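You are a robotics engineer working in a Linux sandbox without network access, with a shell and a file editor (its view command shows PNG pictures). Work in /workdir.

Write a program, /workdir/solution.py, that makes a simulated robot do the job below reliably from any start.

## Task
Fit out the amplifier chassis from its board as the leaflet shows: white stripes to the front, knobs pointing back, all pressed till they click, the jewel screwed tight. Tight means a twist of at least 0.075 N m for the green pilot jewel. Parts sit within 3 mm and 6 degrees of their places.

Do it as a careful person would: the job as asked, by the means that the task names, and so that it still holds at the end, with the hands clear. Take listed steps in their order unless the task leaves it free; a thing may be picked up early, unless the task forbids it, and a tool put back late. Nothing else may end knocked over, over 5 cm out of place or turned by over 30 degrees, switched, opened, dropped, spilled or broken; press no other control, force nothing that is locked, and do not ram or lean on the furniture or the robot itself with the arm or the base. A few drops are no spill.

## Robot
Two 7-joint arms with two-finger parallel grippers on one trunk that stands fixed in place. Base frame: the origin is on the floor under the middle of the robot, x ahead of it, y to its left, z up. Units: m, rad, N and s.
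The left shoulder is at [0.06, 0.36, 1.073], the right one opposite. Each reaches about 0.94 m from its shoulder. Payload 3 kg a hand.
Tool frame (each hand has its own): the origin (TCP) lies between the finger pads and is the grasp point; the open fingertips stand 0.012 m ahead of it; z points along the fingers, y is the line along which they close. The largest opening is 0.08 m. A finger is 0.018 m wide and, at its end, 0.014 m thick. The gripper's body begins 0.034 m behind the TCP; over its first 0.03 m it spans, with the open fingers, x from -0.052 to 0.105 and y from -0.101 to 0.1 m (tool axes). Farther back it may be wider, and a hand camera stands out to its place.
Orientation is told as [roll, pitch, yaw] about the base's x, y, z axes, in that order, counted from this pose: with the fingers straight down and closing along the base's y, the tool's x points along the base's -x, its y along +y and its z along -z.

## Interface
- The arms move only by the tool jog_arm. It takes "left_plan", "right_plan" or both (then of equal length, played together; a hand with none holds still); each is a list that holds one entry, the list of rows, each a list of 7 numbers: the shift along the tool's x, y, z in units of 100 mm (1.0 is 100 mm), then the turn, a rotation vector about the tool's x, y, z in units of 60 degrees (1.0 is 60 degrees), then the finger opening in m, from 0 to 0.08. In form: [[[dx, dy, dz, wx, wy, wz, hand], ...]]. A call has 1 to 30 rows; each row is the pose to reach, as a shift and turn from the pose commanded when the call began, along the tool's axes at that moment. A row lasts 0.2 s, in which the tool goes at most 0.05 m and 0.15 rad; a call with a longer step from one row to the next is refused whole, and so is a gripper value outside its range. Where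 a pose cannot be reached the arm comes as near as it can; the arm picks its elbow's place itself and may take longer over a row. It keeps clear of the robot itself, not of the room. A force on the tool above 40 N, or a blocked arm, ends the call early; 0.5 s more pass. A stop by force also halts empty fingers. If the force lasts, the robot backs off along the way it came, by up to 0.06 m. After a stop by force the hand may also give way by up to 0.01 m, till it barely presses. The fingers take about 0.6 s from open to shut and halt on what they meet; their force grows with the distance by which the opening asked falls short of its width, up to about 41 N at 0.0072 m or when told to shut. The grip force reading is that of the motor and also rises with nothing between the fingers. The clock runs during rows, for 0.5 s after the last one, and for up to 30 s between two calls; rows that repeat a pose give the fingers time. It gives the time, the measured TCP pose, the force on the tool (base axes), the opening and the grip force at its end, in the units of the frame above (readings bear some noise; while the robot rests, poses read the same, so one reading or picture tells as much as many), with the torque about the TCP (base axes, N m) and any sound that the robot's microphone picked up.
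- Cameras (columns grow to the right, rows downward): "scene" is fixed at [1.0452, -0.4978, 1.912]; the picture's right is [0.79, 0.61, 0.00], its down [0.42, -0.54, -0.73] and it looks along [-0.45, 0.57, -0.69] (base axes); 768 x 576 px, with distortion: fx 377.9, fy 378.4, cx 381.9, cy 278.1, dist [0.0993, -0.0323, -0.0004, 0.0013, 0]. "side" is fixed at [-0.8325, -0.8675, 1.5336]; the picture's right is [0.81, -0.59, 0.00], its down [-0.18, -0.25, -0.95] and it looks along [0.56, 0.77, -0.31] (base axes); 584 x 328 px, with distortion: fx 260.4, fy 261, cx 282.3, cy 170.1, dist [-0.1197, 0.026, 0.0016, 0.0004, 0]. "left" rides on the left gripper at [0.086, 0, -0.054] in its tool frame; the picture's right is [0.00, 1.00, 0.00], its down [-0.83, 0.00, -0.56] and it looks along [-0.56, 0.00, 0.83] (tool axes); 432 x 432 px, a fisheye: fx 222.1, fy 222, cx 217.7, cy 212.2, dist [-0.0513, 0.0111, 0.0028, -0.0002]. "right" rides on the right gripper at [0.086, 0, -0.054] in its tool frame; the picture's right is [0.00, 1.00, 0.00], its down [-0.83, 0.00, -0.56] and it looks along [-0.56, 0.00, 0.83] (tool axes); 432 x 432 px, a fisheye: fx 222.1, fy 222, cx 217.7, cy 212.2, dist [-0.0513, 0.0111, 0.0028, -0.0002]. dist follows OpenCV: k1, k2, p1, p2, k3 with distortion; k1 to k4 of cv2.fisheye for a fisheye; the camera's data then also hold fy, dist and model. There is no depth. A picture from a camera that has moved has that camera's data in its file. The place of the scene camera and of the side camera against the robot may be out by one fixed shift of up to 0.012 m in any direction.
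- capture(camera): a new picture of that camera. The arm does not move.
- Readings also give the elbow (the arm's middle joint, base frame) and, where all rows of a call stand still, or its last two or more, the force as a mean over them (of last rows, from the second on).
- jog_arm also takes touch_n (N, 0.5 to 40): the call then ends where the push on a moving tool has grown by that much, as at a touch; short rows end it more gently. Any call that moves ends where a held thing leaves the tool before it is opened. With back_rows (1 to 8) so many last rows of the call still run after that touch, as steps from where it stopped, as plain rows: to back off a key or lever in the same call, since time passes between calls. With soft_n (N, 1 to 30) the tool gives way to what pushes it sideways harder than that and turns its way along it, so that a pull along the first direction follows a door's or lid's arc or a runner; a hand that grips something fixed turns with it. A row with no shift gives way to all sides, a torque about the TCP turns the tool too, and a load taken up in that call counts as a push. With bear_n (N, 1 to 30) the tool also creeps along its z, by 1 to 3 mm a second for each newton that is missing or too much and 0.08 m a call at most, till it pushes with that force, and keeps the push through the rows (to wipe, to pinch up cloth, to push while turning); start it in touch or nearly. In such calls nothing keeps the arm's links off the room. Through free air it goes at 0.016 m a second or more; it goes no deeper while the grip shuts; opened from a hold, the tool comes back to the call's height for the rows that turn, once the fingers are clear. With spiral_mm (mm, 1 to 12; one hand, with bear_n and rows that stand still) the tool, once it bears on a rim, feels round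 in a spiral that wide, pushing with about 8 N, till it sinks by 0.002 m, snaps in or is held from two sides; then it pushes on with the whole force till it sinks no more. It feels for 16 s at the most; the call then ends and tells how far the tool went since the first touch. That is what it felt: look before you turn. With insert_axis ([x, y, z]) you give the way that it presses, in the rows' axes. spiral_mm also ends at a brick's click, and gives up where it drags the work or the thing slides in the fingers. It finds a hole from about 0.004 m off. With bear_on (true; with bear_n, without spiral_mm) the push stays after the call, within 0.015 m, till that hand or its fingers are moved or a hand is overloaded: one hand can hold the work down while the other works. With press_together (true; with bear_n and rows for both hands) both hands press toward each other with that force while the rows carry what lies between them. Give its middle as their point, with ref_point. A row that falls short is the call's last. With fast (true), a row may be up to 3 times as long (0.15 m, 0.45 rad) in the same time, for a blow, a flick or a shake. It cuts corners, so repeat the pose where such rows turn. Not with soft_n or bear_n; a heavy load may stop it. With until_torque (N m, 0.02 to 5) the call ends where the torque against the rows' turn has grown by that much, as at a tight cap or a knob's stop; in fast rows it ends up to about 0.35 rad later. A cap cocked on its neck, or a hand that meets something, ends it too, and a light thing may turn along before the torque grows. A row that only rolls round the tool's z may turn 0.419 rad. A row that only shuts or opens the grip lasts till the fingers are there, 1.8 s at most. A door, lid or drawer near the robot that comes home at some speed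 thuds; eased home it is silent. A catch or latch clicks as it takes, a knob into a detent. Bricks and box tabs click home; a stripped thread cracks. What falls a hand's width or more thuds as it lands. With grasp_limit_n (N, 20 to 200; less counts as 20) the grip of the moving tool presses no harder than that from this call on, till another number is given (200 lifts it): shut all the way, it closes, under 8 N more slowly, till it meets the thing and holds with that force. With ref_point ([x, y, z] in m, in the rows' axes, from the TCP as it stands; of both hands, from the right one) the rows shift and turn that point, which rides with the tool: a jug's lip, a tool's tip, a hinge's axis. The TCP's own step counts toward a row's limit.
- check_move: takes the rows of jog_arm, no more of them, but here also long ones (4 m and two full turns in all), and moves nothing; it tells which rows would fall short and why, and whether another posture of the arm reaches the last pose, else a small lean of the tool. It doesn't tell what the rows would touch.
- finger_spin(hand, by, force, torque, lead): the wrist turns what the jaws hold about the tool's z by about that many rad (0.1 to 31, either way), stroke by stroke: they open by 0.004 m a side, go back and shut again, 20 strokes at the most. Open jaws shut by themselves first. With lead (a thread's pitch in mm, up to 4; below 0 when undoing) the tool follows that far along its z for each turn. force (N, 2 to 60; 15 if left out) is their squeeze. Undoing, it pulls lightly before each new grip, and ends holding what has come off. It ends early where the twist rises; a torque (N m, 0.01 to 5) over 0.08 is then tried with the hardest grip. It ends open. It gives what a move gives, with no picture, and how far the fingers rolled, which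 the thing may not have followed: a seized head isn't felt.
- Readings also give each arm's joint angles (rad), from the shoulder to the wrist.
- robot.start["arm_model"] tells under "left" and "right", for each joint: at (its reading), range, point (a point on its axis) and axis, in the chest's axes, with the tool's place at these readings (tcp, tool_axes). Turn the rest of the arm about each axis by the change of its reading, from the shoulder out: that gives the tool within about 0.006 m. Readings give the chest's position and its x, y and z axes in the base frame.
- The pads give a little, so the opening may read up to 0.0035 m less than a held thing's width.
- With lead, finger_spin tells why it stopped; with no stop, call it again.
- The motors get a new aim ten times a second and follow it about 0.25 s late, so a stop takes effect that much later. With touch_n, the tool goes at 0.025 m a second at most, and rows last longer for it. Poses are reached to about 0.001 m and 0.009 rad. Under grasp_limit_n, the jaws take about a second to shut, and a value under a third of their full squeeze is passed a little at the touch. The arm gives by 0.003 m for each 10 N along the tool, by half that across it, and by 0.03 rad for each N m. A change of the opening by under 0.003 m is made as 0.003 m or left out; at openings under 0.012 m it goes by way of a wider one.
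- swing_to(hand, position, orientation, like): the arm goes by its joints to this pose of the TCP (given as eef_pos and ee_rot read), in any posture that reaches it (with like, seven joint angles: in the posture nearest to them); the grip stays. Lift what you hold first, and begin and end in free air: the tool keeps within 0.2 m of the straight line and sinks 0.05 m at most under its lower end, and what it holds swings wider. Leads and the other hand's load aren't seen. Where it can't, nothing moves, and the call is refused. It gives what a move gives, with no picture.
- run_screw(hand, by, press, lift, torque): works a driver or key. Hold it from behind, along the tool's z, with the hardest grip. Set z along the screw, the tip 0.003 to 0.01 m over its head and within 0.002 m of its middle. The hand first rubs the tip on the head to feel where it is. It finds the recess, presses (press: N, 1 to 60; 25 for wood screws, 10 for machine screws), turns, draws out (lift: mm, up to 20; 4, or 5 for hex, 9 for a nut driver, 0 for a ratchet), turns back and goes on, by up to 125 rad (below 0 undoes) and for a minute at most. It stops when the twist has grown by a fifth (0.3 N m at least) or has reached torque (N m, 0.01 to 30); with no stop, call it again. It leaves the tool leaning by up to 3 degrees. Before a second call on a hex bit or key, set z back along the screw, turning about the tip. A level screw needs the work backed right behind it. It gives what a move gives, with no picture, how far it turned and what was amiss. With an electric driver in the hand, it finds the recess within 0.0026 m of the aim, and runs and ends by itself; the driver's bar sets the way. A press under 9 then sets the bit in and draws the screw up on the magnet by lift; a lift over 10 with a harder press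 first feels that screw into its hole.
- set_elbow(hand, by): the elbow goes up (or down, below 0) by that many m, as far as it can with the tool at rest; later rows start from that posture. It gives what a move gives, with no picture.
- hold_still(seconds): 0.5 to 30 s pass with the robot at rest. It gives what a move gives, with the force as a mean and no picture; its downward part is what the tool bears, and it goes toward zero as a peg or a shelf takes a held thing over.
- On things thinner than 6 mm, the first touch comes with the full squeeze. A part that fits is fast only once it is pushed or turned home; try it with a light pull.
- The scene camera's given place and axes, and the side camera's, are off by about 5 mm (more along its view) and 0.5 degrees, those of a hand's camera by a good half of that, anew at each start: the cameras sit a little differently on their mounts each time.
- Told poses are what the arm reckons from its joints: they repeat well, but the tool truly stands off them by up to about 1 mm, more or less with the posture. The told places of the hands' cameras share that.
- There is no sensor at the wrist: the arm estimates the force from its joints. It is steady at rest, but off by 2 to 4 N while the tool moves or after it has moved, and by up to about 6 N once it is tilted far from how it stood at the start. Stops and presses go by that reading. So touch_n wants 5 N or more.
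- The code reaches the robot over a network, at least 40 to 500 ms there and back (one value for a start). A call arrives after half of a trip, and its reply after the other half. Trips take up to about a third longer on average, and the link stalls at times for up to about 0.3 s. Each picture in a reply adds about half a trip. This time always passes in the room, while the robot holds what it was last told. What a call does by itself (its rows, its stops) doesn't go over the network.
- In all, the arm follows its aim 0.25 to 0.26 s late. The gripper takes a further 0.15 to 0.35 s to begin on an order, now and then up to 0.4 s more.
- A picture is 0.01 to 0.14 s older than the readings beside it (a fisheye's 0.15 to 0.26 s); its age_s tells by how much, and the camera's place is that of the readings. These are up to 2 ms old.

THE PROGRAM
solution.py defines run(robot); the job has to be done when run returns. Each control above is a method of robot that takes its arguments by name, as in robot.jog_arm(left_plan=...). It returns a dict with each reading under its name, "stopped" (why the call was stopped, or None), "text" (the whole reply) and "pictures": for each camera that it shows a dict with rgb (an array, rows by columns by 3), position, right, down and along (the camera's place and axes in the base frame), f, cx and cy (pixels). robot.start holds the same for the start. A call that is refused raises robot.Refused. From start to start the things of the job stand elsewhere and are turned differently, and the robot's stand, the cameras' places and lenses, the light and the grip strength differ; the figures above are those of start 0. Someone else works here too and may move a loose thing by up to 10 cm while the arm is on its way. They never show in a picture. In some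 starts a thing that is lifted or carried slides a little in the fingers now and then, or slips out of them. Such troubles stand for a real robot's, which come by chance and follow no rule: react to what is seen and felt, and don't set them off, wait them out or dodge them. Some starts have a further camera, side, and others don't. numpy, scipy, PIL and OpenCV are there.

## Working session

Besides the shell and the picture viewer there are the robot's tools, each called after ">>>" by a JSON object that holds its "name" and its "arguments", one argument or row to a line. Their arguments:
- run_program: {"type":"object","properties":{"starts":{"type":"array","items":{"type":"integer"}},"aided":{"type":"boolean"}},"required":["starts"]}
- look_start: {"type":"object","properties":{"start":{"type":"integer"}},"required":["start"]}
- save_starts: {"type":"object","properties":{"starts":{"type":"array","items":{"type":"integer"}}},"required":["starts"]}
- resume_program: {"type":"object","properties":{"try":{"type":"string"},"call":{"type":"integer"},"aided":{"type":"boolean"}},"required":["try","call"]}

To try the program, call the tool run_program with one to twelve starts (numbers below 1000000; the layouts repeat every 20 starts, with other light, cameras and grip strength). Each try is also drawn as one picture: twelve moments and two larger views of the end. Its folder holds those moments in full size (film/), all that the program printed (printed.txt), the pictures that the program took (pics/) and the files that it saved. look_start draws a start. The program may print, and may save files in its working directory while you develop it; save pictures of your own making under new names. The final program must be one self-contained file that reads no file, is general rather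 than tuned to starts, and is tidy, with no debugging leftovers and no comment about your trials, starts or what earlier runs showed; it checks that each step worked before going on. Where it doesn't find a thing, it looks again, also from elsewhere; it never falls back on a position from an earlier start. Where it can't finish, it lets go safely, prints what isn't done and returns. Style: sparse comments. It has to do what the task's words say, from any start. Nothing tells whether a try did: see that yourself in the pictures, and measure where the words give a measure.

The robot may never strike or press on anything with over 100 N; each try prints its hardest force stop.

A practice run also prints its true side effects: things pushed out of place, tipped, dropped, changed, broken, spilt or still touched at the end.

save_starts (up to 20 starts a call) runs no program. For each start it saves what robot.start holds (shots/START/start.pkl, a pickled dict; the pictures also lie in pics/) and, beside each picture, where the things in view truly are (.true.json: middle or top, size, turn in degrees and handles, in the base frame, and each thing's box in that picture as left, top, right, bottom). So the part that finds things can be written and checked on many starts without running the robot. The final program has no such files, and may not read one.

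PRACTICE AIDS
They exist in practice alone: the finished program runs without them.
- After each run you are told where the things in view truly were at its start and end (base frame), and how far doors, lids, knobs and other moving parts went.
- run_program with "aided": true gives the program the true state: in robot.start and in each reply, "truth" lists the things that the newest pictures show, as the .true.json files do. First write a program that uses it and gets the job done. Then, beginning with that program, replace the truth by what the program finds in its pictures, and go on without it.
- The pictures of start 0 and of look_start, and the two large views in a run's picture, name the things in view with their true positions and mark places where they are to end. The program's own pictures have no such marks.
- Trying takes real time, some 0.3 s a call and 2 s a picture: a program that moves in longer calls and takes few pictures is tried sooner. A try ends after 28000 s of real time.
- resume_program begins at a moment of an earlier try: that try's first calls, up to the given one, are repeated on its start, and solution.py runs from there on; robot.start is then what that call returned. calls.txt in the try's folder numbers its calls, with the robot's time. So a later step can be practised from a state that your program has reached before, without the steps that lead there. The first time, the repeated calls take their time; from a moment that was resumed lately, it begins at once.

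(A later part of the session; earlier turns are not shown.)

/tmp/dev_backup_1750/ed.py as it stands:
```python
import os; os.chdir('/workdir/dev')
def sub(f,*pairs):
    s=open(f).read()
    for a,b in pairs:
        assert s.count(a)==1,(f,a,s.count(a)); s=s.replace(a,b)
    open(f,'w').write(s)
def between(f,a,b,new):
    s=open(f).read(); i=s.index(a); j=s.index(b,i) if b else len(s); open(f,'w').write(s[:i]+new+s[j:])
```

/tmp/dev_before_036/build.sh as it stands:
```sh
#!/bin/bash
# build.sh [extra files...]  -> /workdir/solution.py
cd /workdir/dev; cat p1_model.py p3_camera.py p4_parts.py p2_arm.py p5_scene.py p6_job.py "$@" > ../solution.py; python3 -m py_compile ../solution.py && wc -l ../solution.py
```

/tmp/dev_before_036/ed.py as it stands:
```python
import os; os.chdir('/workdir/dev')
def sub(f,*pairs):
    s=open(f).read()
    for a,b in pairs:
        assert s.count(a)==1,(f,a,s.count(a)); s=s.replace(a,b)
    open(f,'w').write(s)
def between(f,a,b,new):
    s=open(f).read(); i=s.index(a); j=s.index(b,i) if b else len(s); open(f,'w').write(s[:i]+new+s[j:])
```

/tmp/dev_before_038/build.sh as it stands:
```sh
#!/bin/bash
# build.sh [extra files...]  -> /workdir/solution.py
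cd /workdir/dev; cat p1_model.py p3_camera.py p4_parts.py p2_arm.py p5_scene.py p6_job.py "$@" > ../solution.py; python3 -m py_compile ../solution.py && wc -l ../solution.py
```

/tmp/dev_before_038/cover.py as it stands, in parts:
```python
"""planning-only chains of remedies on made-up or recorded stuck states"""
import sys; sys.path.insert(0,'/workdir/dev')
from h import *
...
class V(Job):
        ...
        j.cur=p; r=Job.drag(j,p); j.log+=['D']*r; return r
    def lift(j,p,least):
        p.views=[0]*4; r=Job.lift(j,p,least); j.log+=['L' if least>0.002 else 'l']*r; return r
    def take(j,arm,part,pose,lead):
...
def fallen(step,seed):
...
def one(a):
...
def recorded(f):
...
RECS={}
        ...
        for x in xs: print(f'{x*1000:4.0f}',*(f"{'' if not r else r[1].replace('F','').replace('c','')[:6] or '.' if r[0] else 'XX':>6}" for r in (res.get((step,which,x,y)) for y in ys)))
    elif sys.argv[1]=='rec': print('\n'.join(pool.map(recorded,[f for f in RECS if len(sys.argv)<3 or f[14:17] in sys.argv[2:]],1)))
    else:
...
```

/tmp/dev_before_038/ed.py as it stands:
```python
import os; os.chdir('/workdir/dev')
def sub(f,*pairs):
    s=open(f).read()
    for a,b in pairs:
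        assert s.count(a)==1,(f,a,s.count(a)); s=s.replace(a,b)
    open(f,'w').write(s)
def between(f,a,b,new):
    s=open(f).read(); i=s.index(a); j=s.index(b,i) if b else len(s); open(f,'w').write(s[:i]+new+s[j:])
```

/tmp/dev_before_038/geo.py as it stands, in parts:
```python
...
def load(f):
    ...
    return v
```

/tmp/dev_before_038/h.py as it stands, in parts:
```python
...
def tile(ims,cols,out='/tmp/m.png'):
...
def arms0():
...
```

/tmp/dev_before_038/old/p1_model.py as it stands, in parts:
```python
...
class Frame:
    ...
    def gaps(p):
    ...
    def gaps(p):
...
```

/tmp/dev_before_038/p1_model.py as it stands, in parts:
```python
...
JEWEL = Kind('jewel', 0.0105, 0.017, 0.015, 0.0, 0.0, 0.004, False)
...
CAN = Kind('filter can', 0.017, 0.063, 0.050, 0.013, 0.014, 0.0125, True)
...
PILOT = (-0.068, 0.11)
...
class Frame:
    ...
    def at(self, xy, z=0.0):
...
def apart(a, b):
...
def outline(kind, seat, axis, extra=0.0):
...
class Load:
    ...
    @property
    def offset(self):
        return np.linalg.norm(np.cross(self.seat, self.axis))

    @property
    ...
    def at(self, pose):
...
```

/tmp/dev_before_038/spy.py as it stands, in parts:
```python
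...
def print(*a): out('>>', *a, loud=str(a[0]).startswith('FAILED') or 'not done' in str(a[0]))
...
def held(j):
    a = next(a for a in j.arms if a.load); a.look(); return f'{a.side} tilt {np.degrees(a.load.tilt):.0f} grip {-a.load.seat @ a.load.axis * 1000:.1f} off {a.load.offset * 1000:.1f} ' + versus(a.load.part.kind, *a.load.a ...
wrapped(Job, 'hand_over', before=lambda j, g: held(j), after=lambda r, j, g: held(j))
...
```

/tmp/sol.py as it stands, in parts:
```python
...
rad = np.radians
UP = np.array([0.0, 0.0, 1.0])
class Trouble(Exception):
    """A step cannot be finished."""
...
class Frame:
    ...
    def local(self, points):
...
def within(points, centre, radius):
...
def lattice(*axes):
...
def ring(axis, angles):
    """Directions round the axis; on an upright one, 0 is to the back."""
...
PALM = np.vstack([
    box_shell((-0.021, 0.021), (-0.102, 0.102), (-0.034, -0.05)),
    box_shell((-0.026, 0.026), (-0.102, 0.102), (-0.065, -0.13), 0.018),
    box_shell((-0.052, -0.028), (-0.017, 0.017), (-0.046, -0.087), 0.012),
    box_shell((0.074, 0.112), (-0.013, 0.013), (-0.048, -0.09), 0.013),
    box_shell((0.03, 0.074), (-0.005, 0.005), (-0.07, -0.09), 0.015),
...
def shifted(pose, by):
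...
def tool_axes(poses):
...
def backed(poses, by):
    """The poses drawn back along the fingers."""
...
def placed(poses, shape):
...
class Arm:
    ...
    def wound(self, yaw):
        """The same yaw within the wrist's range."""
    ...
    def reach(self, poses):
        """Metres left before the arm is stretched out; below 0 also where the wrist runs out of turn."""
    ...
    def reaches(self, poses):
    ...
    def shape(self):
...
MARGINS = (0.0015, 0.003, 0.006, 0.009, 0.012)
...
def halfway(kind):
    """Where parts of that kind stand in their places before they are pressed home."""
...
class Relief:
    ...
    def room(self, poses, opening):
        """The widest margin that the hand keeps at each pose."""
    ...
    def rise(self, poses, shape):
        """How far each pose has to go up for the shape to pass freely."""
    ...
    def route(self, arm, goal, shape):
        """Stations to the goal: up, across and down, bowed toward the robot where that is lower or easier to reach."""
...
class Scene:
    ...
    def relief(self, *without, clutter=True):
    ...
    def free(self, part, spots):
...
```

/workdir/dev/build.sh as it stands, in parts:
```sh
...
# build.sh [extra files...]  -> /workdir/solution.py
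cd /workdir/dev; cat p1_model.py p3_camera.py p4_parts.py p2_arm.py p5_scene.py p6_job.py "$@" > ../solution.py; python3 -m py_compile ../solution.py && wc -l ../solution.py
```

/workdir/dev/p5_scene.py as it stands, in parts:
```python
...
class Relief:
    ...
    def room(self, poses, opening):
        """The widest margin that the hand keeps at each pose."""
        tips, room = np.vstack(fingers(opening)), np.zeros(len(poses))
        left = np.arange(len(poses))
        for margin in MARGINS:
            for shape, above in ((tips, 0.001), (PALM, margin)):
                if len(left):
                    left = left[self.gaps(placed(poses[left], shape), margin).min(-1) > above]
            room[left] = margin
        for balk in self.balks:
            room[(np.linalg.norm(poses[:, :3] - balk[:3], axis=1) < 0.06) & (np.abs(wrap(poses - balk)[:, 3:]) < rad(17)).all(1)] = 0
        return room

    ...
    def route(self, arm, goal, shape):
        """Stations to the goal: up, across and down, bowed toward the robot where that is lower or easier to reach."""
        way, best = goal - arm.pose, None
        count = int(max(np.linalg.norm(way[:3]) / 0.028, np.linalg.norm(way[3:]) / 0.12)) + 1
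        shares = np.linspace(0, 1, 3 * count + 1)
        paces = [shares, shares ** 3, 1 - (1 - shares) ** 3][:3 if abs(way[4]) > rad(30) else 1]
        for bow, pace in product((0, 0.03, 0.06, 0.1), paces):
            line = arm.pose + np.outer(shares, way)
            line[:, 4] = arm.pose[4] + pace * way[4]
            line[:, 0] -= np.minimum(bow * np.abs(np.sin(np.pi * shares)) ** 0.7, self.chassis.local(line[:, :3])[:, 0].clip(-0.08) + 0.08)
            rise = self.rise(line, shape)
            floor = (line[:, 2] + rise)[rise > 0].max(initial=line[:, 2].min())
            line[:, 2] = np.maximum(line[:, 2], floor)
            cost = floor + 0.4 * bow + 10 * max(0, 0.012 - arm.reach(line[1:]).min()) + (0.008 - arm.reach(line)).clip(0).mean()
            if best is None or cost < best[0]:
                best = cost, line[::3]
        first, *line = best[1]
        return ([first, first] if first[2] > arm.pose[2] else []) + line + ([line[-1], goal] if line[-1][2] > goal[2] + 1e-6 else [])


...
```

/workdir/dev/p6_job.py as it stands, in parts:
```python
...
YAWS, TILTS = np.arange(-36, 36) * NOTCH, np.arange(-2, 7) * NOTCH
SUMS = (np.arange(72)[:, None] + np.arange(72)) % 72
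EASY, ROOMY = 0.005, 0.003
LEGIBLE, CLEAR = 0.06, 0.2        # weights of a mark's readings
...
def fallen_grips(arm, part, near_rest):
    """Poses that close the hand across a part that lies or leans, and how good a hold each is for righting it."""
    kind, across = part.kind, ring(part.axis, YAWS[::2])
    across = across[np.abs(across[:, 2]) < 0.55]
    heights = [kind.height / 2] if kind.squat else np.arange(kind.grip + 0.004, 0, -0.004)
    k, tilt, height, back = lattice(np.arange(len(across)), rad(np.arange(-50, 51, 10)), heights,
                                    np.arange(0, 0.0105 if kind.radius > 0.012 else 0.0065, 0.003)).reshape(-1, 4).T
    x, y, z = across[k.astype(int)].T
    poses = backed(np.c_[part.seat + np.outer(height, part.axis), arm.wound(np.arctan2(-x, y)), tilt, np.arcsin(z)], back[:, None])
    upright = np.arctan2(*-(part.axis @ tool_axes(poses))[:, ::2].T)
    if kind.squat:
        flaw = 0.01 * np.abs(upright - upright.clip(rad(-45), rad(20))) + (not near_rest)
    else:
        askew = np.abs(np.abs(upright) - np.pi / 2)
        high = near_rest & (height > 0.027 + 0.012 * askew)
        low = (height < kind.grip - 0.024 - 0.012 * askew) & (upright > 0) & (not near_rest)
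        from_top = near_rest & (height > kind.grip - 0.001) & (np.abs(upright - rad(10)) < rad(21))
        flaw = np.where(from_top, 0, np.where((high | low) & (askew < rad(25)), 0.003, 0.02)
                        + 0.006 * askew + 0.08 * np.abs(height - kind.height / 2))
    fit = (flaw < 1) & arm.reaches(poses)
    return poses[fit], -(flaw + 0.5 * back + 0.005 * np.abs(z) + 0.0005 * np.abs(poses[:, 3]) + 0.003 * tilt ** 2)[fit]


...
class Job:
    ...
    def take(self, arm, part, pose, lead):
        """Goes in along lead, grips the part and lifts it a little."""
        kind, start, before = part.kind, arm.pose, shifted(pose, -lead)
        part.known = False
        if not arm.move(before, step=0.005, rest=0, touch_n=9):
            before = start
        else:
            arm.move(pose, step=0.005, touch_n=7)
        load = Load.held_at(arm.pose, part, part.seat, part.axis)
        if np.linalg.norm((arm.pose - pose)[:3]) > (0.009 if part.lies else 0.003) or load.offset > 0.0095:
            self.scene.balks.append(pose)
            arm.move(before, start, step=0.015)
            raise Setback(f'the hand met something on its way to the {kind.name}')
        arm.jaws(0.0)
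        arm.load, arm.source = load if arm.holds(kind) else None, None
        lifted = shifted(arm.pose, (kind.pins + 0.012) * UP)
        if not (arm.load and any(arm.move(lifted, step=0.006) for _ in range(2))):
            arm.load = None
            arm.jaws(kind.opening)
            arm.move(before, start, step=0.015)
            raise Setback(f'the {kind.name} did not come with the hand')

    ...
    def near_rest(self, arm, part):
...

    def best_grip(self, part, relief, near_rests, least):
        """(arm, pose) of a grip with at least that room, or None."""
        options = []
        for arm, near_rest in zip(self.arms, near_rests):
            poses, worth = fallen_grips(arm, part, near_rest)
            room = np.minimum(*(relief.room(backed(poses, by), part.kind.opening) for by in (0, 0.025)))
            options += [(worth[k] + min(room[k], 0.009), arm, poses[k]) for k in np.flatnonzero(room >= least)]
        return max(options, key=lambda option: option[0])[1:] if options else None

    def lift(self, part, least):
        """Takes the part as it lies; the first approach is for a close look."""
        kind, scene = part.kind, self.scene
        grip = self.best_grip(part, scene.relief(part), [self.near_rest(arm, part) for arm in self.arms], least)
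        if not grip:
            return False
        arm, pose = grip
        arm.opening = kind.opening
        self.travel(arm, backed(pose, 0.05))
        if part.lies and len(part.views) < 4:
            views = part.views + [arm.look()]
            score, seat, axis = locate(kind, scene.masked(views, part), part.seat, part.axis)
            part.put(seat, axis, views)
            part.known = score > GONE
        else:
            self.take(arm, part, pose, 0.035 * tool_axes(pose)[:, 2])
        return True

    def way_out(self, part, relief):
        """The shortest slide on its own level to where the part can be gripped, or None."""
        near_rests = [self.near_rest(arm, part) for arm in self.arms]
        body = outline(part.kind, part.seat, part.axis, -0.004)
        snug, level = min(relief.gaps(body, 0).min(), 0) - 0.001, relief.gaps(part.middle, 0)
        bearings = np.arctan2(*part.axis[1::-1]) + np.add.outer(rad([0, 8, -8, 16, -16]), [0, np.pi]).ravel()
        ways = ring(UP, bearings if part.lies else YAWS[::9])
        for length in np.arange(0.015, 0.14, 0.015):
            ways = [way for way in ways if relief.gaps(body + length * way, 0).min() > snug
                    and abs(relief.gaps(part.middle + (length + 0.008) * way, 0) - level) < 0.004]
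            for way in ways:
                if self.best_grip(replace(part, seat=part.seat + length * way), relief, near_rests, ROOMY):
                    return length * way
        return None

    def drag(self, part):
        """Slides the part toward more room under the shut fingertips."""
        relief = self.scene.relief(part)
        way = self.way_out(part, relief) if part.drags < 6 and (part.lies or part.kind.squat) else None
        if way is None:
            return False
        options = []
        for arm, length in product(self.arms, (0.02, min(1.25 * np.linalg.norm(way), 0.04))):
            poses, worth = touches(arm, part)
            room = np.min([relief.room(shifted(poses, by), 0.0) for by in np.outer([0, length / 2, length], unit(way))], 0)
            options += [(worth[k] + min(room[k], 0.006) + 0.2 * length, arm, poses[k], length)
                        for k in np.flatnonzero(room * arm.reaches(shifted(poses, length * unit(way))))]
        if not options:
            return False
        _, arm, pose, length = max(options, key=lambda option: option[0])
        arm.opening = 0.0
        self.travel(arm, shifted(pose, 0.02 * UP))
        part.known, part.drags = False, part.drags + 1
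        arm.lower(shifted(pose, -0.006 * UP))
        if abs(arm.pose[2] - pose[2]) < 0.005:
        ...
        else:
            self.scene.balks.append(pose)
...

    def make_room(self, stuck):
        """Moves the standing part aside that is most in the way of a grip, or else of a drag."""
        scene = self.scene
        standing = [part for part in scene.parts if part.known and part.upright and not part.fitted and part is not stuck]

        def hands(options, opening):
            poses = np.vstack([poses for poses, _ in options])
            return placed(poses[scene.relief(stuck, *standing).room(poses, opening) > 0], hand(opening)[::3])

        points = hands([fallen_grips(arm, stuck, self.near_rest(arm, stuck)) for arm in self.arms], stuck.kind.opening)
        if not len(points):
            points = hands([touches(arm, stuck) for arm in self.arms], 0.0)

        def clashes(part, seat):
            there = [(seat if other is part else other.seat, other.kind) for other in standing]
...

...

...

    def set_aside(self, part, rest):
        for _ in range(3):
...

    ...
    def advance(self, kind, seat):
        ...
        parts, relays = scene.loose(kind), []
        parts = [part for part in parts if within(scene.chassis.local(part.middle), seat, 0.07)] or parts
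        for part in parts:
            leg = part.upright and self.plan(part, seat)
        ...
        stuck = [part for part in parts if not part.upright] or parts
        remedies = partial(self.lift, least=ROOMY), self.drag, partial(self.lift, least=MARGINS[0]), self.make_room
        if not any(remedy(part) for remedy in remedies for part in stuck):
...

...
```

```bash
cd /workdir/dev; export OMP_NUM_THREADS=1 OPENBLAS_NUM_THREADS=1; cat > /tmp/e3.py <<'EOF'
import sys; sys.path.insert(0,'/workdir/dev')
from ed import *
sub('p6_job.py',("""        parts = [part for part in parts if within(scene.chassis.local(part.middle), seat, 0.07)] or parts
""","""        for reach in (0.07, 0.02):
            parts = [part for part in parts if within(scene.chassis.local(part.middle), seat, reach)] or parts
"""))
EOF
python3 /tmp/e3.py; cat > /tmp/t3.py <<'EOF'
import sys; sys.path.insert(0,'/workdir/dev')
from cover import *
import builtins
def P(p): return f"{(np.array(p[:3])*1000).round()}{np.degrees(p[3:]).round()}"
def go(j,arm,goal):
    st=j.scene.relief().route(arm,shifted(goal,j.scene.relief().rise(goal,PALM)*UP),arm.shape()); r=arm.reach(np.array(st))
    if r.min()<-0.002:
        builtins.print(arm.side,'from',P(arm.pose),'to',P(goal),'worst',P(st[r.argmin()]),r.argmin(),len(st),(r*1000).round()[::2])
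        j.scene.balks.append(goal); j.log.append('!')
        raise (Setback if j.log.count('!')<3 else Trouble)('reach')
    arm.pose=st[-1]
V.go=go
for f in RECS:
    if any(k in f.replace('_start','_').replace('/u','/') for k in sys.argv[1:]): print(recorded(f))
EOF
python3 /tmp/t3.py 035_36/055 036_41/112
```

```text
left from [ 550.  300. 1120.][0. 0. 0.] to [866. 326. 965.][-171.  -10.    3.] worst [ 866.  326. 1132.][-171.  -10.    3.] 24 25 [228. 204. 180. 157. 136. 116.  98.  81.  65.  48.  31.  13.  -7.]
035_36/055 power valve: power valve [893. 328. 905.] [ 0.9  0.1 -0.3] -> ! there is no way to move the power valve
right from [ 782. -194.  937.][ 89. -10.  -0.] to [ 660.   95. 1113.][-90. -90.   0.] worst [ 685.   -5. 1053.][-28. -32.  -0.] 20 31 [ 48.  57.  65.  69.  70.  65.  52.  33.  15.   1.  -5.   1.  20.  60. 108. 149.]
right from [ 782. -194.  937.][ 89. -10.  -0.] to [ 660.   95. 1113.][-90. -90.   0.] worst [ 685.   -5. 1053.][-28. -32.  -0.] 20 31 [ 48.  57.  65.  69.  70.  65.  52.  33.  15.   1.  -5.   1.  20.  60. 108. 149.]
right from [ 782. -194.  937.][ 89. -10.  -0.] to [ 660.   95. 1113.][-90. -90.   0.] worst [ 685.   -5. 1053.][-28. -32.  -0.] 20 31 [ 48.  57.  65.  69.  70.  65.  52.  33.  15.   1.  -5.   1.  20.  60. 108. 149.]
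036_41/112 preamp valve: preamp valve [ 773. -159.  906.] [-0. -1.  0.] -> DL!!! reach
```

```bash
cd /workdir/dev; export OMP_NUM_THREADS=1 OPENBLAS_NUM_THREADS=1; cat > /tmp/e4.py <<'EOF'
import sys; sys.path.insert(0,'/workdir/dev')
from ed import *
between('p5_scene.py',"        paces = [shares, shares ** 3","            rise = self.rise(line, shape)",'''        paces = [shares, shares ** 3, 1 - (1 - shares) ** 3]
        yaw_paces, tilt_paces = (paces if abs(turn) > rad(least) else paces[:1] for turn, least in zip(way[3:], (70, 30)))
        for bow, yaw_pace, tilt_pace in product((0, 0.03, 0.06, 0.1, 0.16), yaw_paces, tilt_paces):
            line = arm.pose + way * np.column_stack([shares, shares, shares, yaw_pace, tilt_pace, shares])
            leeway = (self.chassis.local(line[:, :3])[:, 0] + max(bow - 0.02, 0.08)).clip(0)
            line[:, 0] -= np.minimum(bow * np.abs(np.sin(np.pi * shares)) ** 0.7, leeway)
''')
sub('p5_scene.py',("""            cost = floor + 0.4 * bow + 10 * max(0, 0.012 - arm.reach(line[1:]).min()) + (0.008 - arm.reach(line)).clip(0).mean()
""","""            short = (0.012 - arm.reach(line[1:])).clip(0)
            cost = floor + 0.4 * bow + 0.03 * (yaw_pace is not shares) + 10 * short.max() + short.mean()
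"""))
EOF
python3 /tmp/e4.py; python3 /tmp/t3.py 035_36/055 036_41/112; sed -n '/def route/,/^class Scene/p' p5_scene.py
```

```text
left from [ 550.  300. 1120.][0. 0. 0.] to [866. 326. 965.][-171.  -10.    3.] worst [ 866.  326. 1132.][-171.  -10.    3.] 24 25 [228. 204. 180. 157. 136. 116.  98.  81.  65.  48.  31.  13.  -7.]
035_36/055 power valve: power valve [893. 328. 905.] [ 0.9  0.1 -0.3] -> ! there is no way to move the power valve
036_41/112 preamp valve: preamp valve [ 773. -159.  906.] [-0. -1.  0.] -> DLHHSF
    def route(self, arm, goal, shape):
        """Stations to the goal: up, across and down, bowed toward the robot where that is lower or easier to reach."""
        way, best = goal - arm.pose, None
        count = int(max(np.linalg.norm(way[:3]) / 0.028, np.linalg.norm(way[3:]) / 0.12)) + 1
        shares = np.linspace(0, 1, 3 * count + 1)
        paces = [shares, shares ** 3, 1 - (1 - shares) ** 3]
        yaw_paces, tilt_paces = (paces if abs(turn) > rad(least) else paces[:1] for turn, least in zip(way[3:], (70, 30)))
        for bow, yaw_pace, tilt_pace in product((0, 0.03, 0.06, 0.1, 0.16), yaw_paces, tilt_paces):
            line = arm.pose + way * np.column_stack([shares, shares, shares, yaw_pace, tilt_pace, shares])
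            leeway = (self.chassis.local(line[:, :3])[:, 0] + max(bow - 0.02, 0.08)).clip(0)
            line[:, 0] -= np.minimum(bow * np.abs(np.sin(np.pi * shares)) ** 0.7, leeway)
            rise = self.rise(line, shape)
            floor = (line[:, 2] + rise)[rise > 0].max(initial=line[:, 2].min())
            line[:, 2] = np.maximum(line[:, 2], floor)
            short = (0.012 - arm.reach(line[1:])).clip(0)
            cost = floor + 0.4 * bow + 0.03 * (yaw_pace is not shares) + 10 * short.max() + short.mean()
            if best is None or cost < best[0]:
                best = cost, line[::3]
        first, *line = best[1]
        return ([first, first] if first[2] > arm.pose[2] else []) + line + ([line[-1], goal] if line[-1][2] > goal[2] + 1e-6 else [])


class Scene:
```

```bash
cd /workdir/dev; export OMP_NUM_THREADS=1 OPENBLAS_NUM_THREADS=1; ./build.sh spy.py && python3 mock.py | tail -16; (time python3 cover.py fallen 0,1,3,4,5,6,7,8,10,11 10 v) > /tmp/fallen1.txt 2>&1; cut -c1-170 /tmp/fallen1.txt | grep -v "F [0-9]*s$"
```

```text
1842 ../solution.py
Still running in the background as job /tmp/bash_jobs.1000/494b34994bb1 (pid 9549).
```

```bash
cat /tmp/bash_jobs.1000/494b34994bb1/stdout; cat /tmp/bash_jobs.1000/494b34994bb1/stderr; tail -5 /tmp/mock/log.txt; grep -c fitted /tmp/mock/log.txt
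```

```text
1842 ../solution.py
(1, 1) knob mid [710. 286. 906.] [ 0.3 -1.   0. ] FDDDDDL there is no room to put the knob down 14s
(1, 8) knob mid [728. 329. 906.] [ 0.5 -0.9  0. ] F there is no way to move the knob 4s
(3, 1) power valve mid [868. 289. 911.] [ 0.3 -1.   0. ] cF there is no way to move the power valve 9s
(3, 4) power valve mid [832. 257. 911.] [1.  0.3 0. ] cFR there is no way to move the power valve 13s
(4, 0) power valve mid [799. 315. 911.] [1. 0. 0.] D there is no way to move the power valve 57s
(4, 1) power valve mid [868. 364. 911.] [ 0.3 -1.   0. ]  there is no way to move the power valve 8s
(4, 4) power valve mid [832. 332. 911.] [1.  0.3 0. ] D!R! there is no way to move the power valve 28s
(4, 7) power valve mid [865. 332. 911.] [0.3 1.  0. ]  there is no way to move the power valve 9s
(4, 8) power valve mid [824. 389. 911.] [-1. -0.  0.]  there is no way to move the power valve 41s
(5, 4) rectifier mid [758. 257. 911.] [1.  0.3 0. ] D there is no way to move the rectifier 13s
(7, 0) preamp valve mid [ 774. -177.  905.] [-0.5 -0.9  0. ] FF there is no way to move the preamp valve 5s
(7, 1) preamp valve mid [ 761. -150.  905.] [1. 0. 0.] FF there is no way to move the preamp valve 34s
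(7, 4) preamp valve mid [ 835. -202.  905.] [-1. -0.  0.] FF there is no way to move the preamp valve 31s
(7, 5) preamp valve mid [ 787. -189.  905.] [1. 0. 0.] FFD there is no way to move the preamp valve 66s
(7, 6) preamp valve mid [ 795. -220.  905.] [ 0.5 -0.9  0. ] FF there is no way to move the preamp valve 9s
(7, 7) preamp valve mid [ 790. -169.  905.] [0.3 1.  0. ] FF there is no way to move the preamp valve 7s
(7, 8) preamp valve mid [ 803. -167.  905.] [ 0. -1.  0.] FFDD there is no way to move the preamp valve 25s
(7, 9) preamp valve mid [ 847. -177.  905.] [ 0.3 -1.   0. ] FF there is no way to move the preamp valve 5s
(8, 0) preamp valve mid [ 824. -147.  905.] [1. 0. 0.] FR there is no way to move the preamp valve 34s
(8, 1) preamp valve mid [ 803. -151.  905.] [0.5 0.9 0. ] F there is no way to move the preamp valve 5s
(8, 5) preamp valve mid [ 857. -185.  905.] [0.5 0.9 0. ] F there is no way to move the preamp valve 3s
(8, 6) preamp valve mid [ 792. -150.  905.] [-1.  -0.3  0. ] F there is no way to move the preamp valve 4s
(8, 7) preamp valve mid [ 790. -224.  905.] [0.3 1.  0. ] FDDDL there is no room to put the preamp valve down 14s
(8, 9) preamp valve mid [ 824. -177.  916.] [ 0. -1.  0.] FRL there is no room to put the preamp valve down 5s
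76 of 100

real	10m36.493s
user	18m30.051s
sys	1m25.851s
 341.2 . r {} [ 747.  -85. 1037.] [0.0, 0.0, 0.0] 0.041  
 341.2 confirm #78 (0s) shield (no truth)
 341.2 >> fitted the shield
 343.6 . r {} [ 550. -300. 1123.] [0.0, 0.0, 0.0] 0.041  
 343.6 >> 1718 rows 12 clicked
13
```

```bash
cd /workdir/dev; cat /tmp/outc.py; python3 /tmp/outc.py 036 | cut -c1-175
```

```text
import re,glob,sys
tot={}
for f in sorted(glob.glob(f'/workdir/runs/{sys.argv[1]}_start*/log.txt')):
    L=open(f).read().split('\n'); steps=[]
    for l in L:
        if 'STEP' in l: steps.append([l])
        elif steps: steps[-1].append(l)
    for st in steps:
        t='\n'.join(st); kind=' '.join(st[0].split()[2:-1]); n=t.count('slipped'); fail=re.search('FAILED (.*)',t)
        if not n and not fail: continue
        a=tot.setdefault(kind,[0,0]); a[0]+=1; a[1]+=bool(fail)
        found=re.findall(r'found (.*?) \[(.*?)\] (\[.*?\])? ?err \[(.*?)\] truth yaw (\S+) tilt (\S+)',t)
        acts=''.join({'lift':'L','drag':'D','make_room':'R','hand_over':'H','stow':'S'}[m] for m in re.findall(r'^ *[\d.]+ +(lift|drag|make_room|hand_over|stow) (?:!!|left|right|$)',t,re.M))
        f0=found[0] if found else None
        if fail or len(acts)>6 or len(sys.argv)>2: print(f[-10:-8],st[0].split()[0],kind,'slips',n,f0 and (' '.join(f0[1].split()),f0[2],f0[5]),acts[:30],fail.group(1) if fail else 'ok')
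print(tot)
39 527.5 power valve slips 1 ('926.2 301.1 894.4', '[-0.04, 1.0, 0.04]', '91') LDLR there is no way to move the power valve
39 638.8 filter can slips 1 None  no filter can was found
39 1067.5 shield slips 0 None LDLR there is no way to move the shield
40 837.2 preamp valve slips 0 None LDLR there is no way to move the preamp valve
41 496.7 knob slips 0 None LDLR there is no way to move the knob
41 656.7 filter can slips 1 None  no filter can was found
41 1076.5 preamp valve slips 0 ('773.6 -136.5 905.7', '[-0.01, -1.0, 0.03]', '91') LDLRLDLDLR there is no way to move the preamp valve
41 1138.5 shield slips 1 ('690.8 30.1 944.1', '', '0')  too many tries failed
41 2021.6 shield slips 1 ('707.8 79.5 944.1', '', '0') LDLDLDLDLLDLHHHHHHHHHHHHHHHHHH too many tries failed
42 1082.8 preamp valve slips 1 ('780.8 -199.5 904.3', '[-1.0, -0.0, -0.0]', '91') LDLDLDLDLLH the preamp valve cannot be handed over
43 579.6 filter can slips 2 ('720.6 256.9 912.3', '[1.0, 0.0, 0.0]', '90') LDLDLDLLLHHSLDLDLDLLHHSSLDLR there is no way to move the filter can
44 573.0 power valve slips 1 ('746.6 339.6 911.9', '[-0.88, -0.47, -0.06]', '92') LDLRLDLDLR there is no way to move the power valve
44 645.4 rectifier slips 0 ('747. 339.9 912.4', '[-0.87, -0.48, -0.11]', '92') LLHH the rectifier cannot be handed over
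44 920.0 preamp valve slips 1 ('785.1 -246.8 904.5', '[-0.96, -0.27, 0.08]', '91') LDLDLLHHS ok
45 1056.7 preamp valve slips 0 ('731.3 -146.7 905.4', '[-1.0, -0.0, -0.0]', '91') LDLDLDLLHH the preamp valve cannot be handed over
46 378.1 knob slips 0 None LDLR there is no way to move the knob
46 459.0 power valve slips 1 ('821.7 324.3 925.', '[0.21, 0.98, -0.05]', '91') LDLR there is no way to move the power valve
46 756.1 filter can slips 1 ('714.6 260.2 913.', '[0.99, -0.12, -0.03]', '90') LDLDLDLLHHS ok
46 1133.6 preamp valve slips 1 ('799.6 -256.7 905.3', '[-0.28, 0.96, 0.0]', '91') LDLR there is no way to move the preamp valve
46 1325.8 shield slips 0 None LDLR there is no way to move the shield
{'jewel': [6, 0], 'power valve': [9, 3], 'rectifier': [7, 1], 'filter can': [6, 3], 'preamp valve': [17, 5], 'shield': [16, 4], 'knob': [7, 2]}
```

```bash
cd /workdir/dev; export OMP_NUM_THREADS=1 OPENBLAS_NUM_THREADS=1; cat > /tmp/t4.py <<'EOF'
import sys; sys.path.insert(0,'/workdir/dev')
from cover import *
import builtins
def across_poses(arm,part,deep):
    kind, across = part.kind, ring(part.axis, YAWS[::2])
    across = across[np.abs(across[:, 2]) < 0.55]
    heights = [kind.height / 2] if kind.squat else np.arange(kind.grip + 0.004, 0, -0.004)
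    k, tilt, height, back = lattice(np.arange(len(across)), rad(np.arange(-50, 51, 10)), heights, np.arange(0,0.0185,0.003) if deep else np.arange(0, 0.0105 if kind.radius > 0.012 else 0.0065, 0.003)).reshape(-1, 4).T
    x, y, z = across[k.astype(int)].T
    poses = backed(np.c_[part.seat + np.outer(height, part.axis), arm.wound(np.arctan2(-x, y)), tilt, np.arcsin(z)], back[:, None])
    ax=np.abs(part.axis @ tool_axes(poses)); bite=(0.012-back)*ax[:,0]+0.009*ax[:,2]
    return poses[arm.reaches(poses)&((bite>0.0045+0.003*ax[:,2])|(not deep))]
def end_poses(arm,part):
    kind=part.kind; s,tilt,back,roll=lattice([1,-1],rad(np.arange(-50,51,10)),[0,0.003,0.006],rad([-10,0,10])).reshape(-1,4).T
    x,y,z=np.outer(s,part.axis).T; mid=part.seat+(kind.height-kind.pins)/2*part.axis
    poses=backed(np.c_[np.tile(mid,(len(s),1)),arm.wound(np.arctan2(-x,y)),tilt,np.arcsin(z)+roll],back[:,None]); return poses[arm.reaches(poses)]
def ok(rel,poses,o): return len(poses) and np.minimum(rel.room(poses,o),rel.room(backed(poses,0.025),o)).max()>0
def test(a):
    s,p=fallen(*a); st=[q for q in s.parts if q.known and q.upright and not q.fitted]; r=''
    for rel in (s.relief(p),s.relief(p,*st)):
        A=arms0(); k=p.kind
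        r+=''.join(c if any(f(arm) for arm in A) else '-' for c,f in (('A',lambda arm:ok(rel,across_poses(arm,p,0),k.opening)),('B',lambda arm:ok(rel,across_poses(arm,p,1),k.opening)),
          ('C',lambda arm:ok(rel,across_poses(arm,p,0),k.opening-0.006)),('D',lambda arm:ok(rel,across_poses(arm,p,1),k.opening-0.006)),('E',lambda arm:k.height+k.pins<0.072 and ok(rel,end_poses(arm,p),k.height+k.pins+0.009))))+' '
    return f'{a} {p.kind.name} mid {(p.middle*1000).round()} {p.axis.round(1)} {r}'
cases=[eval(l[:l.index(')')+1]) for l in open('/tmp/fallen1.txt') if 'there is no way' in l]
print('\n'.join(Pool(2).map(test,cases,1)))
EOF
time python3 /tmp/t4.py
```

```text
(1, 8) knob mid [728. 329. 906.] [ 0.5 -0.9  0. ] ----- ----- 
(3, 1) power valve mid [868. 289. 911.] [ 0.3 -1.   0. ] ----- ----- 
(3, 4) power valve mid [832. 257. 911.] [1.  0.3 0. ] ----- --C-- 
(4, 0) power valve mid [799. 315. 911.] [1. 0. 0.] ----- ----- 
(4, 1) power valve mid [868. 364. 911.] [ 0.3 -1.   0. ] ----- ----- 
(4, 4) power valve mid [832. 332. 911.] [1.  0.3 0. ] ----- ----- 
(4, 7) power valve mid [865. 332. 911.] [0.3 1.  0. ] ----- ----- 
(4, 8) power valve mid [824. 389. 911.] [-1. -0.  0.] ----- ----- 
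(5, 4) rectifier mid [758. 257. 911.] [1.  0.3 0. ] ----- ----- 
(7, 0) preamp valve mid [ 774. -177.  905.] [-0.5 -0.9  0. ] ----- -BCD- 
(7, 1) preamp valve mid [ 761. -150.  905.] [1. 0. 0.] ----- ----E 
(7, 4) preamp valve mid [ 835. -202.  905.] [-1. -0.  0.] ----- ----- 
(7, 5) preamp valve mid [ 787. -189.  905.] [1. 0. 0.] ----- ----- 
(7, 6) preamp valve mid [ 795. -220.  905.] [ 0.5 -0.9  0. ] ----- --CDE 
(7, 7) preamp valve mid [ 790. -169.  905.] [0.3 1.  0. ] ----- ---D- 
(7, 8) preamp valve mid [ 803. -167.  905.] [ 0. -1.  0.] ----- ABCD- 
(7, 9) preamp valve mid [ 847. -177.  905.] [ 0.3 -1.   0. ] ----- ----- 
(8, 0) preamp valve mid [ 824. -147.  905.] [1. 0. 0.] ----- ----- 
(8, 1) preamp valve mid [ 803. -151.  905.] [0.5 0.9 0. ] ----- ----- 
(8, 5) preamp valve mid [ 857. -185.  905.] [0.5 0.9 0. ] ----- ----- 
(8, 6) preamp valve mid [ 792. -150.  905.] [-1.  -0.3  0. ] ----- ----- 
real	0m45.731s
user	1m19.388s
sys	0m8.506s
```

```bash
cd /workdir/dev; export OMP_NUM_THREADS=1 OPENBLAS_NUM_THREADS=1; cat > /tmp/e5.py <<'EOF'
import sys; sys.path.insert(0,'/workdir/dev')
from ed import *
sub('p1_model.py',("""    def offset(self):
        return np.linalg.norm(np.cross(self.seat, self.axis))
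""","""    def bite(self):
        \"\"\"How far the pads reach past the part's axis.\"\"\"
        return np.abs(self.axis) @ [0.012, 0, 0.009] - np.linalg.norm(np.cross(self.seat, self.axis))
"""))
sub('spy.py',("off {a.load.offset * 1000:.1f}","bite {a.load.bite * 1000:.1f}"))
sub('p6_job.py',("load.offset > 0.0095","load.bite < 0.002"),
("""heights,
                                    np.arange(0, 0.0105 if kind.radius > 0.012 else 0.0065, 0.003)).reshape(-1, 4).T
""","""heights, np.arange(5) * 0.003).reshape(-1, 4).T
"""),
("""    upright = np.arctan2(*-(part.axis @ tool_axes(poses))[:, ::2].T)
""","""    upright = np.arctan2(*-(part.axis @ tool_axes(poses))[:, ::2].T)
    crosswise, lengthwise = np.abs([np.sin(upright), np.cos(upright)])
    firm = ((0.012 - back) * crosswise + 0.005 * lengthwise > 0.0029) & (height + back * lengthwise < kind.grip + 0.0105)
"""),
("fit = (flaw < 1) & arm.reaches(poses)","fit = firm & (flaw < 1) & arm.reaches(poses)"),
("""    def best_grip(self, part, relief, near_rests, least):
        \"\"\"(arm, pose) of a grip with at least that room, or None.\"\"\"
        options = []
""","""    def best_grip(self, part, relief, near_rests, tight=False):
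        \"\"\"(arm, pose, opening) of a grip, or None.\"\"\"
        options, opening = [], part.kind.opening - 0.006 * tight
"""),
("""relief.room(backed(poses, by), part.kind.opening) for by in (0, 0.025)))
            options += [(worth[k] + min(room[k], 0.009), arm, poses[k]) for k in np.flatnonzero(room >= least)]
""","""relief.room(backed(poses, by), opening) for by in (0, 0.025)))
            options += [(worth[k] + min(room[k], 0.009), arm, poses[k], opening) for k in np.flatnonzero(room > MARGINS[0] * (not tight))]
"""),
("def lift(self, part, least):","def lift(self, part, tight=False):"),
("for arm in self.arms], least)","for arm in self.arms], tight)"),
("""        arm, pose = grip
        arm.opening = kind.opening
""","""        arm, pose, arm.opening = grip
"""),
("remedies = partial(self.lift, least=ROOMY), self.drag, partial(self.lift, least=MARGINS[0]), self.make_room","remedies = self.lift, self.drag, partial(self.lift, tight=True), self.make_room"),
("EASY, ROOMY = 0.005, 0.003","EASY = 0.005"),
("part.drags < 6","part.drags < 8"))
between('p6_job.py',"    def way_out(","    def drag(",'''    def way_out(self, part, relief):
        """The shortest slide on its own level to where the part can be gripped, or else the best toward open ground."""
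        near_rests = [self.near_rest(arm, part) for arm in self.arms]
        body = outline(part.kind, part.seat, part.axis, -0.004)
        snug, level = min(relief.gaps(body, 0).min(), 0) - 0.001, relief.gaps(part.middle, 0)
        bearings = np.arctan2(*part.axis[1::-1]) + np.add.outer(rad([0, 8, -8, 16, -16]), [0, np.pi]).ravel()
        ways, slides = ring(UP, bearings if part.lies else YAWS[::9]), []
        for length in np.arange(0.015, 0.14, 0.015):
            ways = [way for way in ways if relief.gaps(body + length * way, 0).min() > snug
                    and abs(relief.gaps(part.middle + (length + 0.008) * way, 0) - level) < 0.004]
            slides += [length * way for way in ways]
        for slide in slides:
            if self.best_grip(replace(part, seat=part.seat + slide), relief, near_rests):
                return slide
        to_open = self.scene.chassis.at((-0.085, np.copysign(0.29, self.scene.chassis.local(part.seat)[1]))) - part.middle
        slide = min(slides, key=partial(apart, to_open), default=0 * UP)
        return slide if apart(to_open, slide) < apart(to_open, 0) - 0.01 else None

''')
between('p6_job.py',"    def make_room(","    def set_aside(",'''    def make_room(self, stuck):
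        """Moves a neighbour to a rest or, failing that, stands it loosely in its socket."""
        scene = self.scene
        near = [part for part in scene.parts if part.known and part.upright and not part.fitted
                and part is not stuck and apart(part.seat, stuck.middle) < 0.12]
        for part in sorted(near, key=lambda part: (part.kind is CAN, apart(part.seat, stuck.middle))):
            rests = sorted(scene.rests(part), key=lambda rest: -apart(rest, stuck.middle))
            for rest in rests + list(scene.free(part, halfway(part.kind) if part.kind.cup else [])):
                swept = stuck.kind is JEWEL and not part.kind.squat and within(scene.chassis.local(rest), PILOT, 0.135)
                if apart(rest, stuck.middle) > 0.12 and not swept and self.set_aside(part, rest):
                    return True
        return False

''')
sub('cover.py',("""def lift(j,p,least):
        p.views=[0]*4; r=Job.lift(j,p,least); j.log+=['L' if least>0.002 else 'l']*r; return r""","""def lift(j,p,tight=False):
        p.views=[0]*4; r=Job.lift(j,p,tight); j.log+=['l' if tight else 'L']*r; return r"""),
("""    elif sys.argv[1]=='rec':""","""    elif sys.argv[1]=='again':
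        for ok,t in pool.imap(one,[eval(l[:l.index(')')+1]) for l in open(sys.argv[2]) if l[0]=='(' and ('there is no' in l or 'too many' in l)],1): print(t,flush=True)
    elif sys.argv[1]=='rec':"""))
EOF
python3 /tmp/e5.py; grep -n ROOMY *.py; (time python3 cover.py again /tmp/fallen1.txt) > /tmp/fallen2.txt 2>&1; cut -c1-150 /tmp/fallen2.txt
```

```text
Still running in the background as job /tmp/bash_jobs.1000/502546d473bb (pid 9734).
```

```bash
cat /tmp/bash_jobs.1000/502546d473bb/stdout
```

```text
(1, 1) knob mid [710. 286. 906.] [ 0.3 -1.   0. ] FDDDDDLSF 18s
(1, 8) knob mid [728. 329. 906.] [ 0.5 -0.9  0. ] FDDDDDL_L_L_L_L_L_L_L_L_L_L_L_L_L_L_L_L_L_L too many tries failed 45s
(3, 1) power valve mid [868. 289. 911.] [ 0.3 -1.   0. ] cFDDRR there is no way to move the power valve 38s
(3, 4) power valve mid [832. 257. 911.] [1.  0.3 0. ] cFRDl!!!!!!!!!!!!!!!!!!!!! too many tries failed 37s
(4, 0) power valve mid [799. 315. 911.] [1. 0. 0.] DRDLHHSF 99s
(4, 1) power valve mid [868. 364. 911.] [ 0.3 -1.   0. ] R there is no way to move the power valve 15s
(4, 4) power valve mid [832. 332. 911.] [1.  0.3 0. ] D!DDRDL!!!!!!!!!!!!!!!!! too many tries failed 61s
(4, 7) power valve mid [865. 332. 911.] [0.3 1.  0. ]  there is no way to move the power valve 9s
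(4, 8) power valve mid [824. 389. 911.] [-1. -0.  0.] RDDDLSF 167s
(5, 4) rectifier mid [758. 257. 911.] [1.  0.3 0. ] DDDDDDDDR there is no way to move the rectifier 55s
(7, 0) preamp valve mid [ 774. -177.  905.] [-0.5 -0.9  0. ] FFRRDRRLHHSF 21s
(7, 1) preamp valve mid [ 761. -150.  905.] [1. 0. 0.] FFRRDDDL_LHHSF 134s
(7, 4) preamp valve mid [ 835. -202.  905.] [-1. -0.  0.] FFDDDRRDLHHSF 124s
(7, 5) preamp valve mid [ 787. -189.  905.] [1. 0. 0.] FFDRRDDL_LHHSF 89s
(7, 6) preamp valve mid [ 795. -220.  905.] [ 0.5 -0.9  0. ] FFRRL_LHSF 15s
(7, 7) preamp valve mid [ 790. -169.  905.] [0.3 1.  0. ] FFDDDRRLHHSF 28s
(7, 8) preamp valve mid [ 803. -167.  905.] [ 0. -1.  0.] FFDDDDLHHSF 30s
(7, 9) preamp valve mid [ 847. -177.  905.] [ 0.3 -1.   0. ] FFRRRR there is no way to move the preamp valve 15s
(8, 0) preamp valve mid [ 824. -147.  905.] [1. 0. 0.] FRRDDDDDLHSF 189s
(8, 1) preamp valve mid [ 803. -151.  905.] [0.5 0.9 0. ] FDDDRRL_LHHSF 24s
(8, 5) preamp valve mid [ 857. -185.  905.] [0.5 0.9 0. ] FRRDDL_LHHSF 16s
(8, 6) preamp valve mid [ 792. -150.  905.] [-1.  -0.3  0. ] FRRDDDL_LHHSF 33s
(8, 7) preamp valve mid [ 790. -224.  905.] [0.3 1.  0. ] FDDDDL_LHHSF 24s
(8, 9) preamp valve mid [ 824. -177.  916.] [ 0. -1.  0.] FRRLHHSF 7s

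real	11m27.501s
user	19m8.554s
sys	2m9.785s
```

```bash
cd /workdir/dev; export OMP_NUM_THREADS=1 OPENBLAS_NUM_THREADS=1; cat > /tmp/e6.py <<'EOF'
import sys; sys.path.insert(0,'/workdir/dev')
from ed import *
sub('p5_scene.py',("""        for margin in MARGINS:
            for shape, above in ((tips, 0.001), (PALM, margin)):
                if len(left):
                    left = left[self.gaps(placed(poses[left], shape), margin).min(-1) > above]
            room[left] = margin
""","""        for margin in MARGINS:
            for stride, (shape, above) in product((13, 1), ((tips, 0.001), (PALM, margin))):
                if len(left):
                    left = left[self.gaps(placed(poses[left], shape[::stride]), margin).min(-1) > above]
            room[left] = margin
"""))
EOF
python3 /tmp/e6.py; cat > /tmp/t5.py <<'EOF'
import sys; sys.path.insert(0,'/workdir/dev')
from cover import *
import builtins
def P(p): return f"{(np.array(p[:3])*1000).round()}{np.degrees(p[3:]).round()}"
def go(j,arm,goal):
    st=j.scene.relief().route(arm,shifted(goal,j.scene.relief().rise(goal,PALM)*UP),arm.shape()); r=arm.reach(np.array(st))
    if r.min()<-0.002:
        builtins.print(' !',arm.side,'from',P(arm.pose),'to',P(goal),'worst',P(st[r.argmin()]),r.argmin(),len(st),(r*1000).round()[::3])
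        j.scene.balks.append(goal); j.log.append('!')
        raise (Setback if j.log.count('!')<3 else Trouble)('reach')
    arm.pose=st[-1]
V.go=go
ot=V.take
def take(j,arm,part,pose,lead):
    ot(j,arm,part,pose,lead); builtins.print(' take',arm.side,P(pose),'part',P(part.middle),part.axis.round(1),'tilt',np.degrees(arm.load.tilt).round())
    if j.log.count('_')>1: raise Trouble('loop')
V.take=take
od=V.dragged
def dragged(j,by): od(j,by); builtins.print(' drag',P(by[:3]),P(j.cur.middle))
V.dragged=dragged
for a in sys.argv[1:]: print(one(eval(a))[1])
EOF
python3 /tmp/t5.py 1,8 3,4 > /tmp/a.txt & python3 /tmp/t5.py 4,4 5,4; wait; cat /tmp/a.txt
```

```text
 drag [20. -0.  0.][] [848. 332. 911.][]
 ! left from [876. 339. 972.][-150.  -25.    0.] to [859. 325. 965.][-165.  -10.  -10.] worst [ 859.  325. 1117.][-165.  -10.  -10.] 5 8 [29. 10. -9.]
 drag [-20.   0.   0.][] [832. 332. 911.][]
 drag [-20.   0.   0.][] [816. 333. 911.][]
 drag [37. -1.  0.][] [846. 332. 911.][]
 take left [870. 337. 920.][15. 10. 10.] part [846. 332. 911.][] [1.  0.3 0. ] tilt 100.0
 ! left from [870. 337. 945.][15. 10. 10.] to [ 660.    4. 1155.][-90.  90.   0.] worst [ 870.  337. 1105.][15. 10. 10.] 0 22 [-15. 111. 217. 257. 275. 259. 216. 181.]
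 ! left from [870. 337. 945.][15. 10. 10.] to [ 660.    4. 1155.][-90.  90.   0.] worst [ 870.  337. 1105.][15. 10. 10.] 0 22 [-15. 111. 217. 257. 275. 259. 216. 181.]
(4, 4) power valve mid [832. 332. 911.] [1.  0.3 0. ] D!DDRDL!! reach 26s
 drag [40. -1.  0.][] [790. 257. 911.][]
 drag [-40.   1.   0.][] [758. 257. 911.][]
 drag [40. -1.  0.][] [790. 257. 911.][]
 drag [-40.   1.   0.][] [758. 257. 911.][]
 drag [40. -1.  0.][] [790. 257. 911.][]
 drag [-40.   1.   0.][] [758. 257. 911.][]
 drag [40. -1.  0.][] [790. 257. 911.][]
 drag [-40.   1.   0.][] [758. 257. 911.][]
(5, 4) rectifier mid [758. 257. 911.] [1.  0.3 0. ] DDDDDDDDR there is no way to move the rectifier 33s
 drag [-29.  28.   0.][] [705. 352. 906.][]
 drag [-29.  28.   0.][] [682. 374. 906.][]
 drag [  9. -36.   0.][] [689. 345. 906.][]
 drag [-29.  28.   0.][] [666. 367. 906.][]
 drag [-19.  32.   0.][] [651. 393. 906.][]
 take left [645. 398. 915.][120. -40. -20.] part [651. 393. 906.][] [ 0.5 -0.9  0. ] tilt -130.0
 take left [674. 366. 912.][-145.  -50.    0.] part [680. 370. 906.][] [0.8 0.6 0. ] tilt -140.0
 take left [677. 369. 911.][-150.  -30.    0.] part [680. 370. 906.][] [ 0.9  0.5 -0. ] tilt -120.0
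(1, 8) knob mid [728. 329. 906.] [ 0.5 -0.9  0. ] FDDDDDL_L_ loop 17s
 drag [19.  5.  0.][] [847. 261. 911.][]
 take left [867. 270. 919.][ 15.   0. -20.] part [847. 261. 911.][] [1.  0.3 0. ] tilt 90.0
 ! left from [867. 270. 944.][ 15.   0. -20.] to [ 660.    9. 1149.][-90.  90.   0.] worst [ 867.  270. 1068.][ 15.   0. -20.] 0 23 [ -5. 105. 204. 247. 266. 261. 227. 193.]
 ! left from [867. 270. 944.][ 15.   0. -20.] to [ 660.    9. 1149.][-90.  90.   0.] worst [ 867.  270. 1068.][ 15.   0. -20.] 0 23 [ -5. 105. 204. 247. 266. 261. 227. 193.]
 ! left from [867. 270. 944.][ 15.   0. -20.] to [ 660.    9. 1149.][-90.  90.   0.] worst [ 867.  270. 1068.][ 15.   0. -20.] 0 23 [ -5. 105. 204. 247. 266. 261. 227. 193.]
(3, 4) power valve mid [832. 257. 911.] [1.  0.3 0. ] cFRDl!!! reach 14s
```

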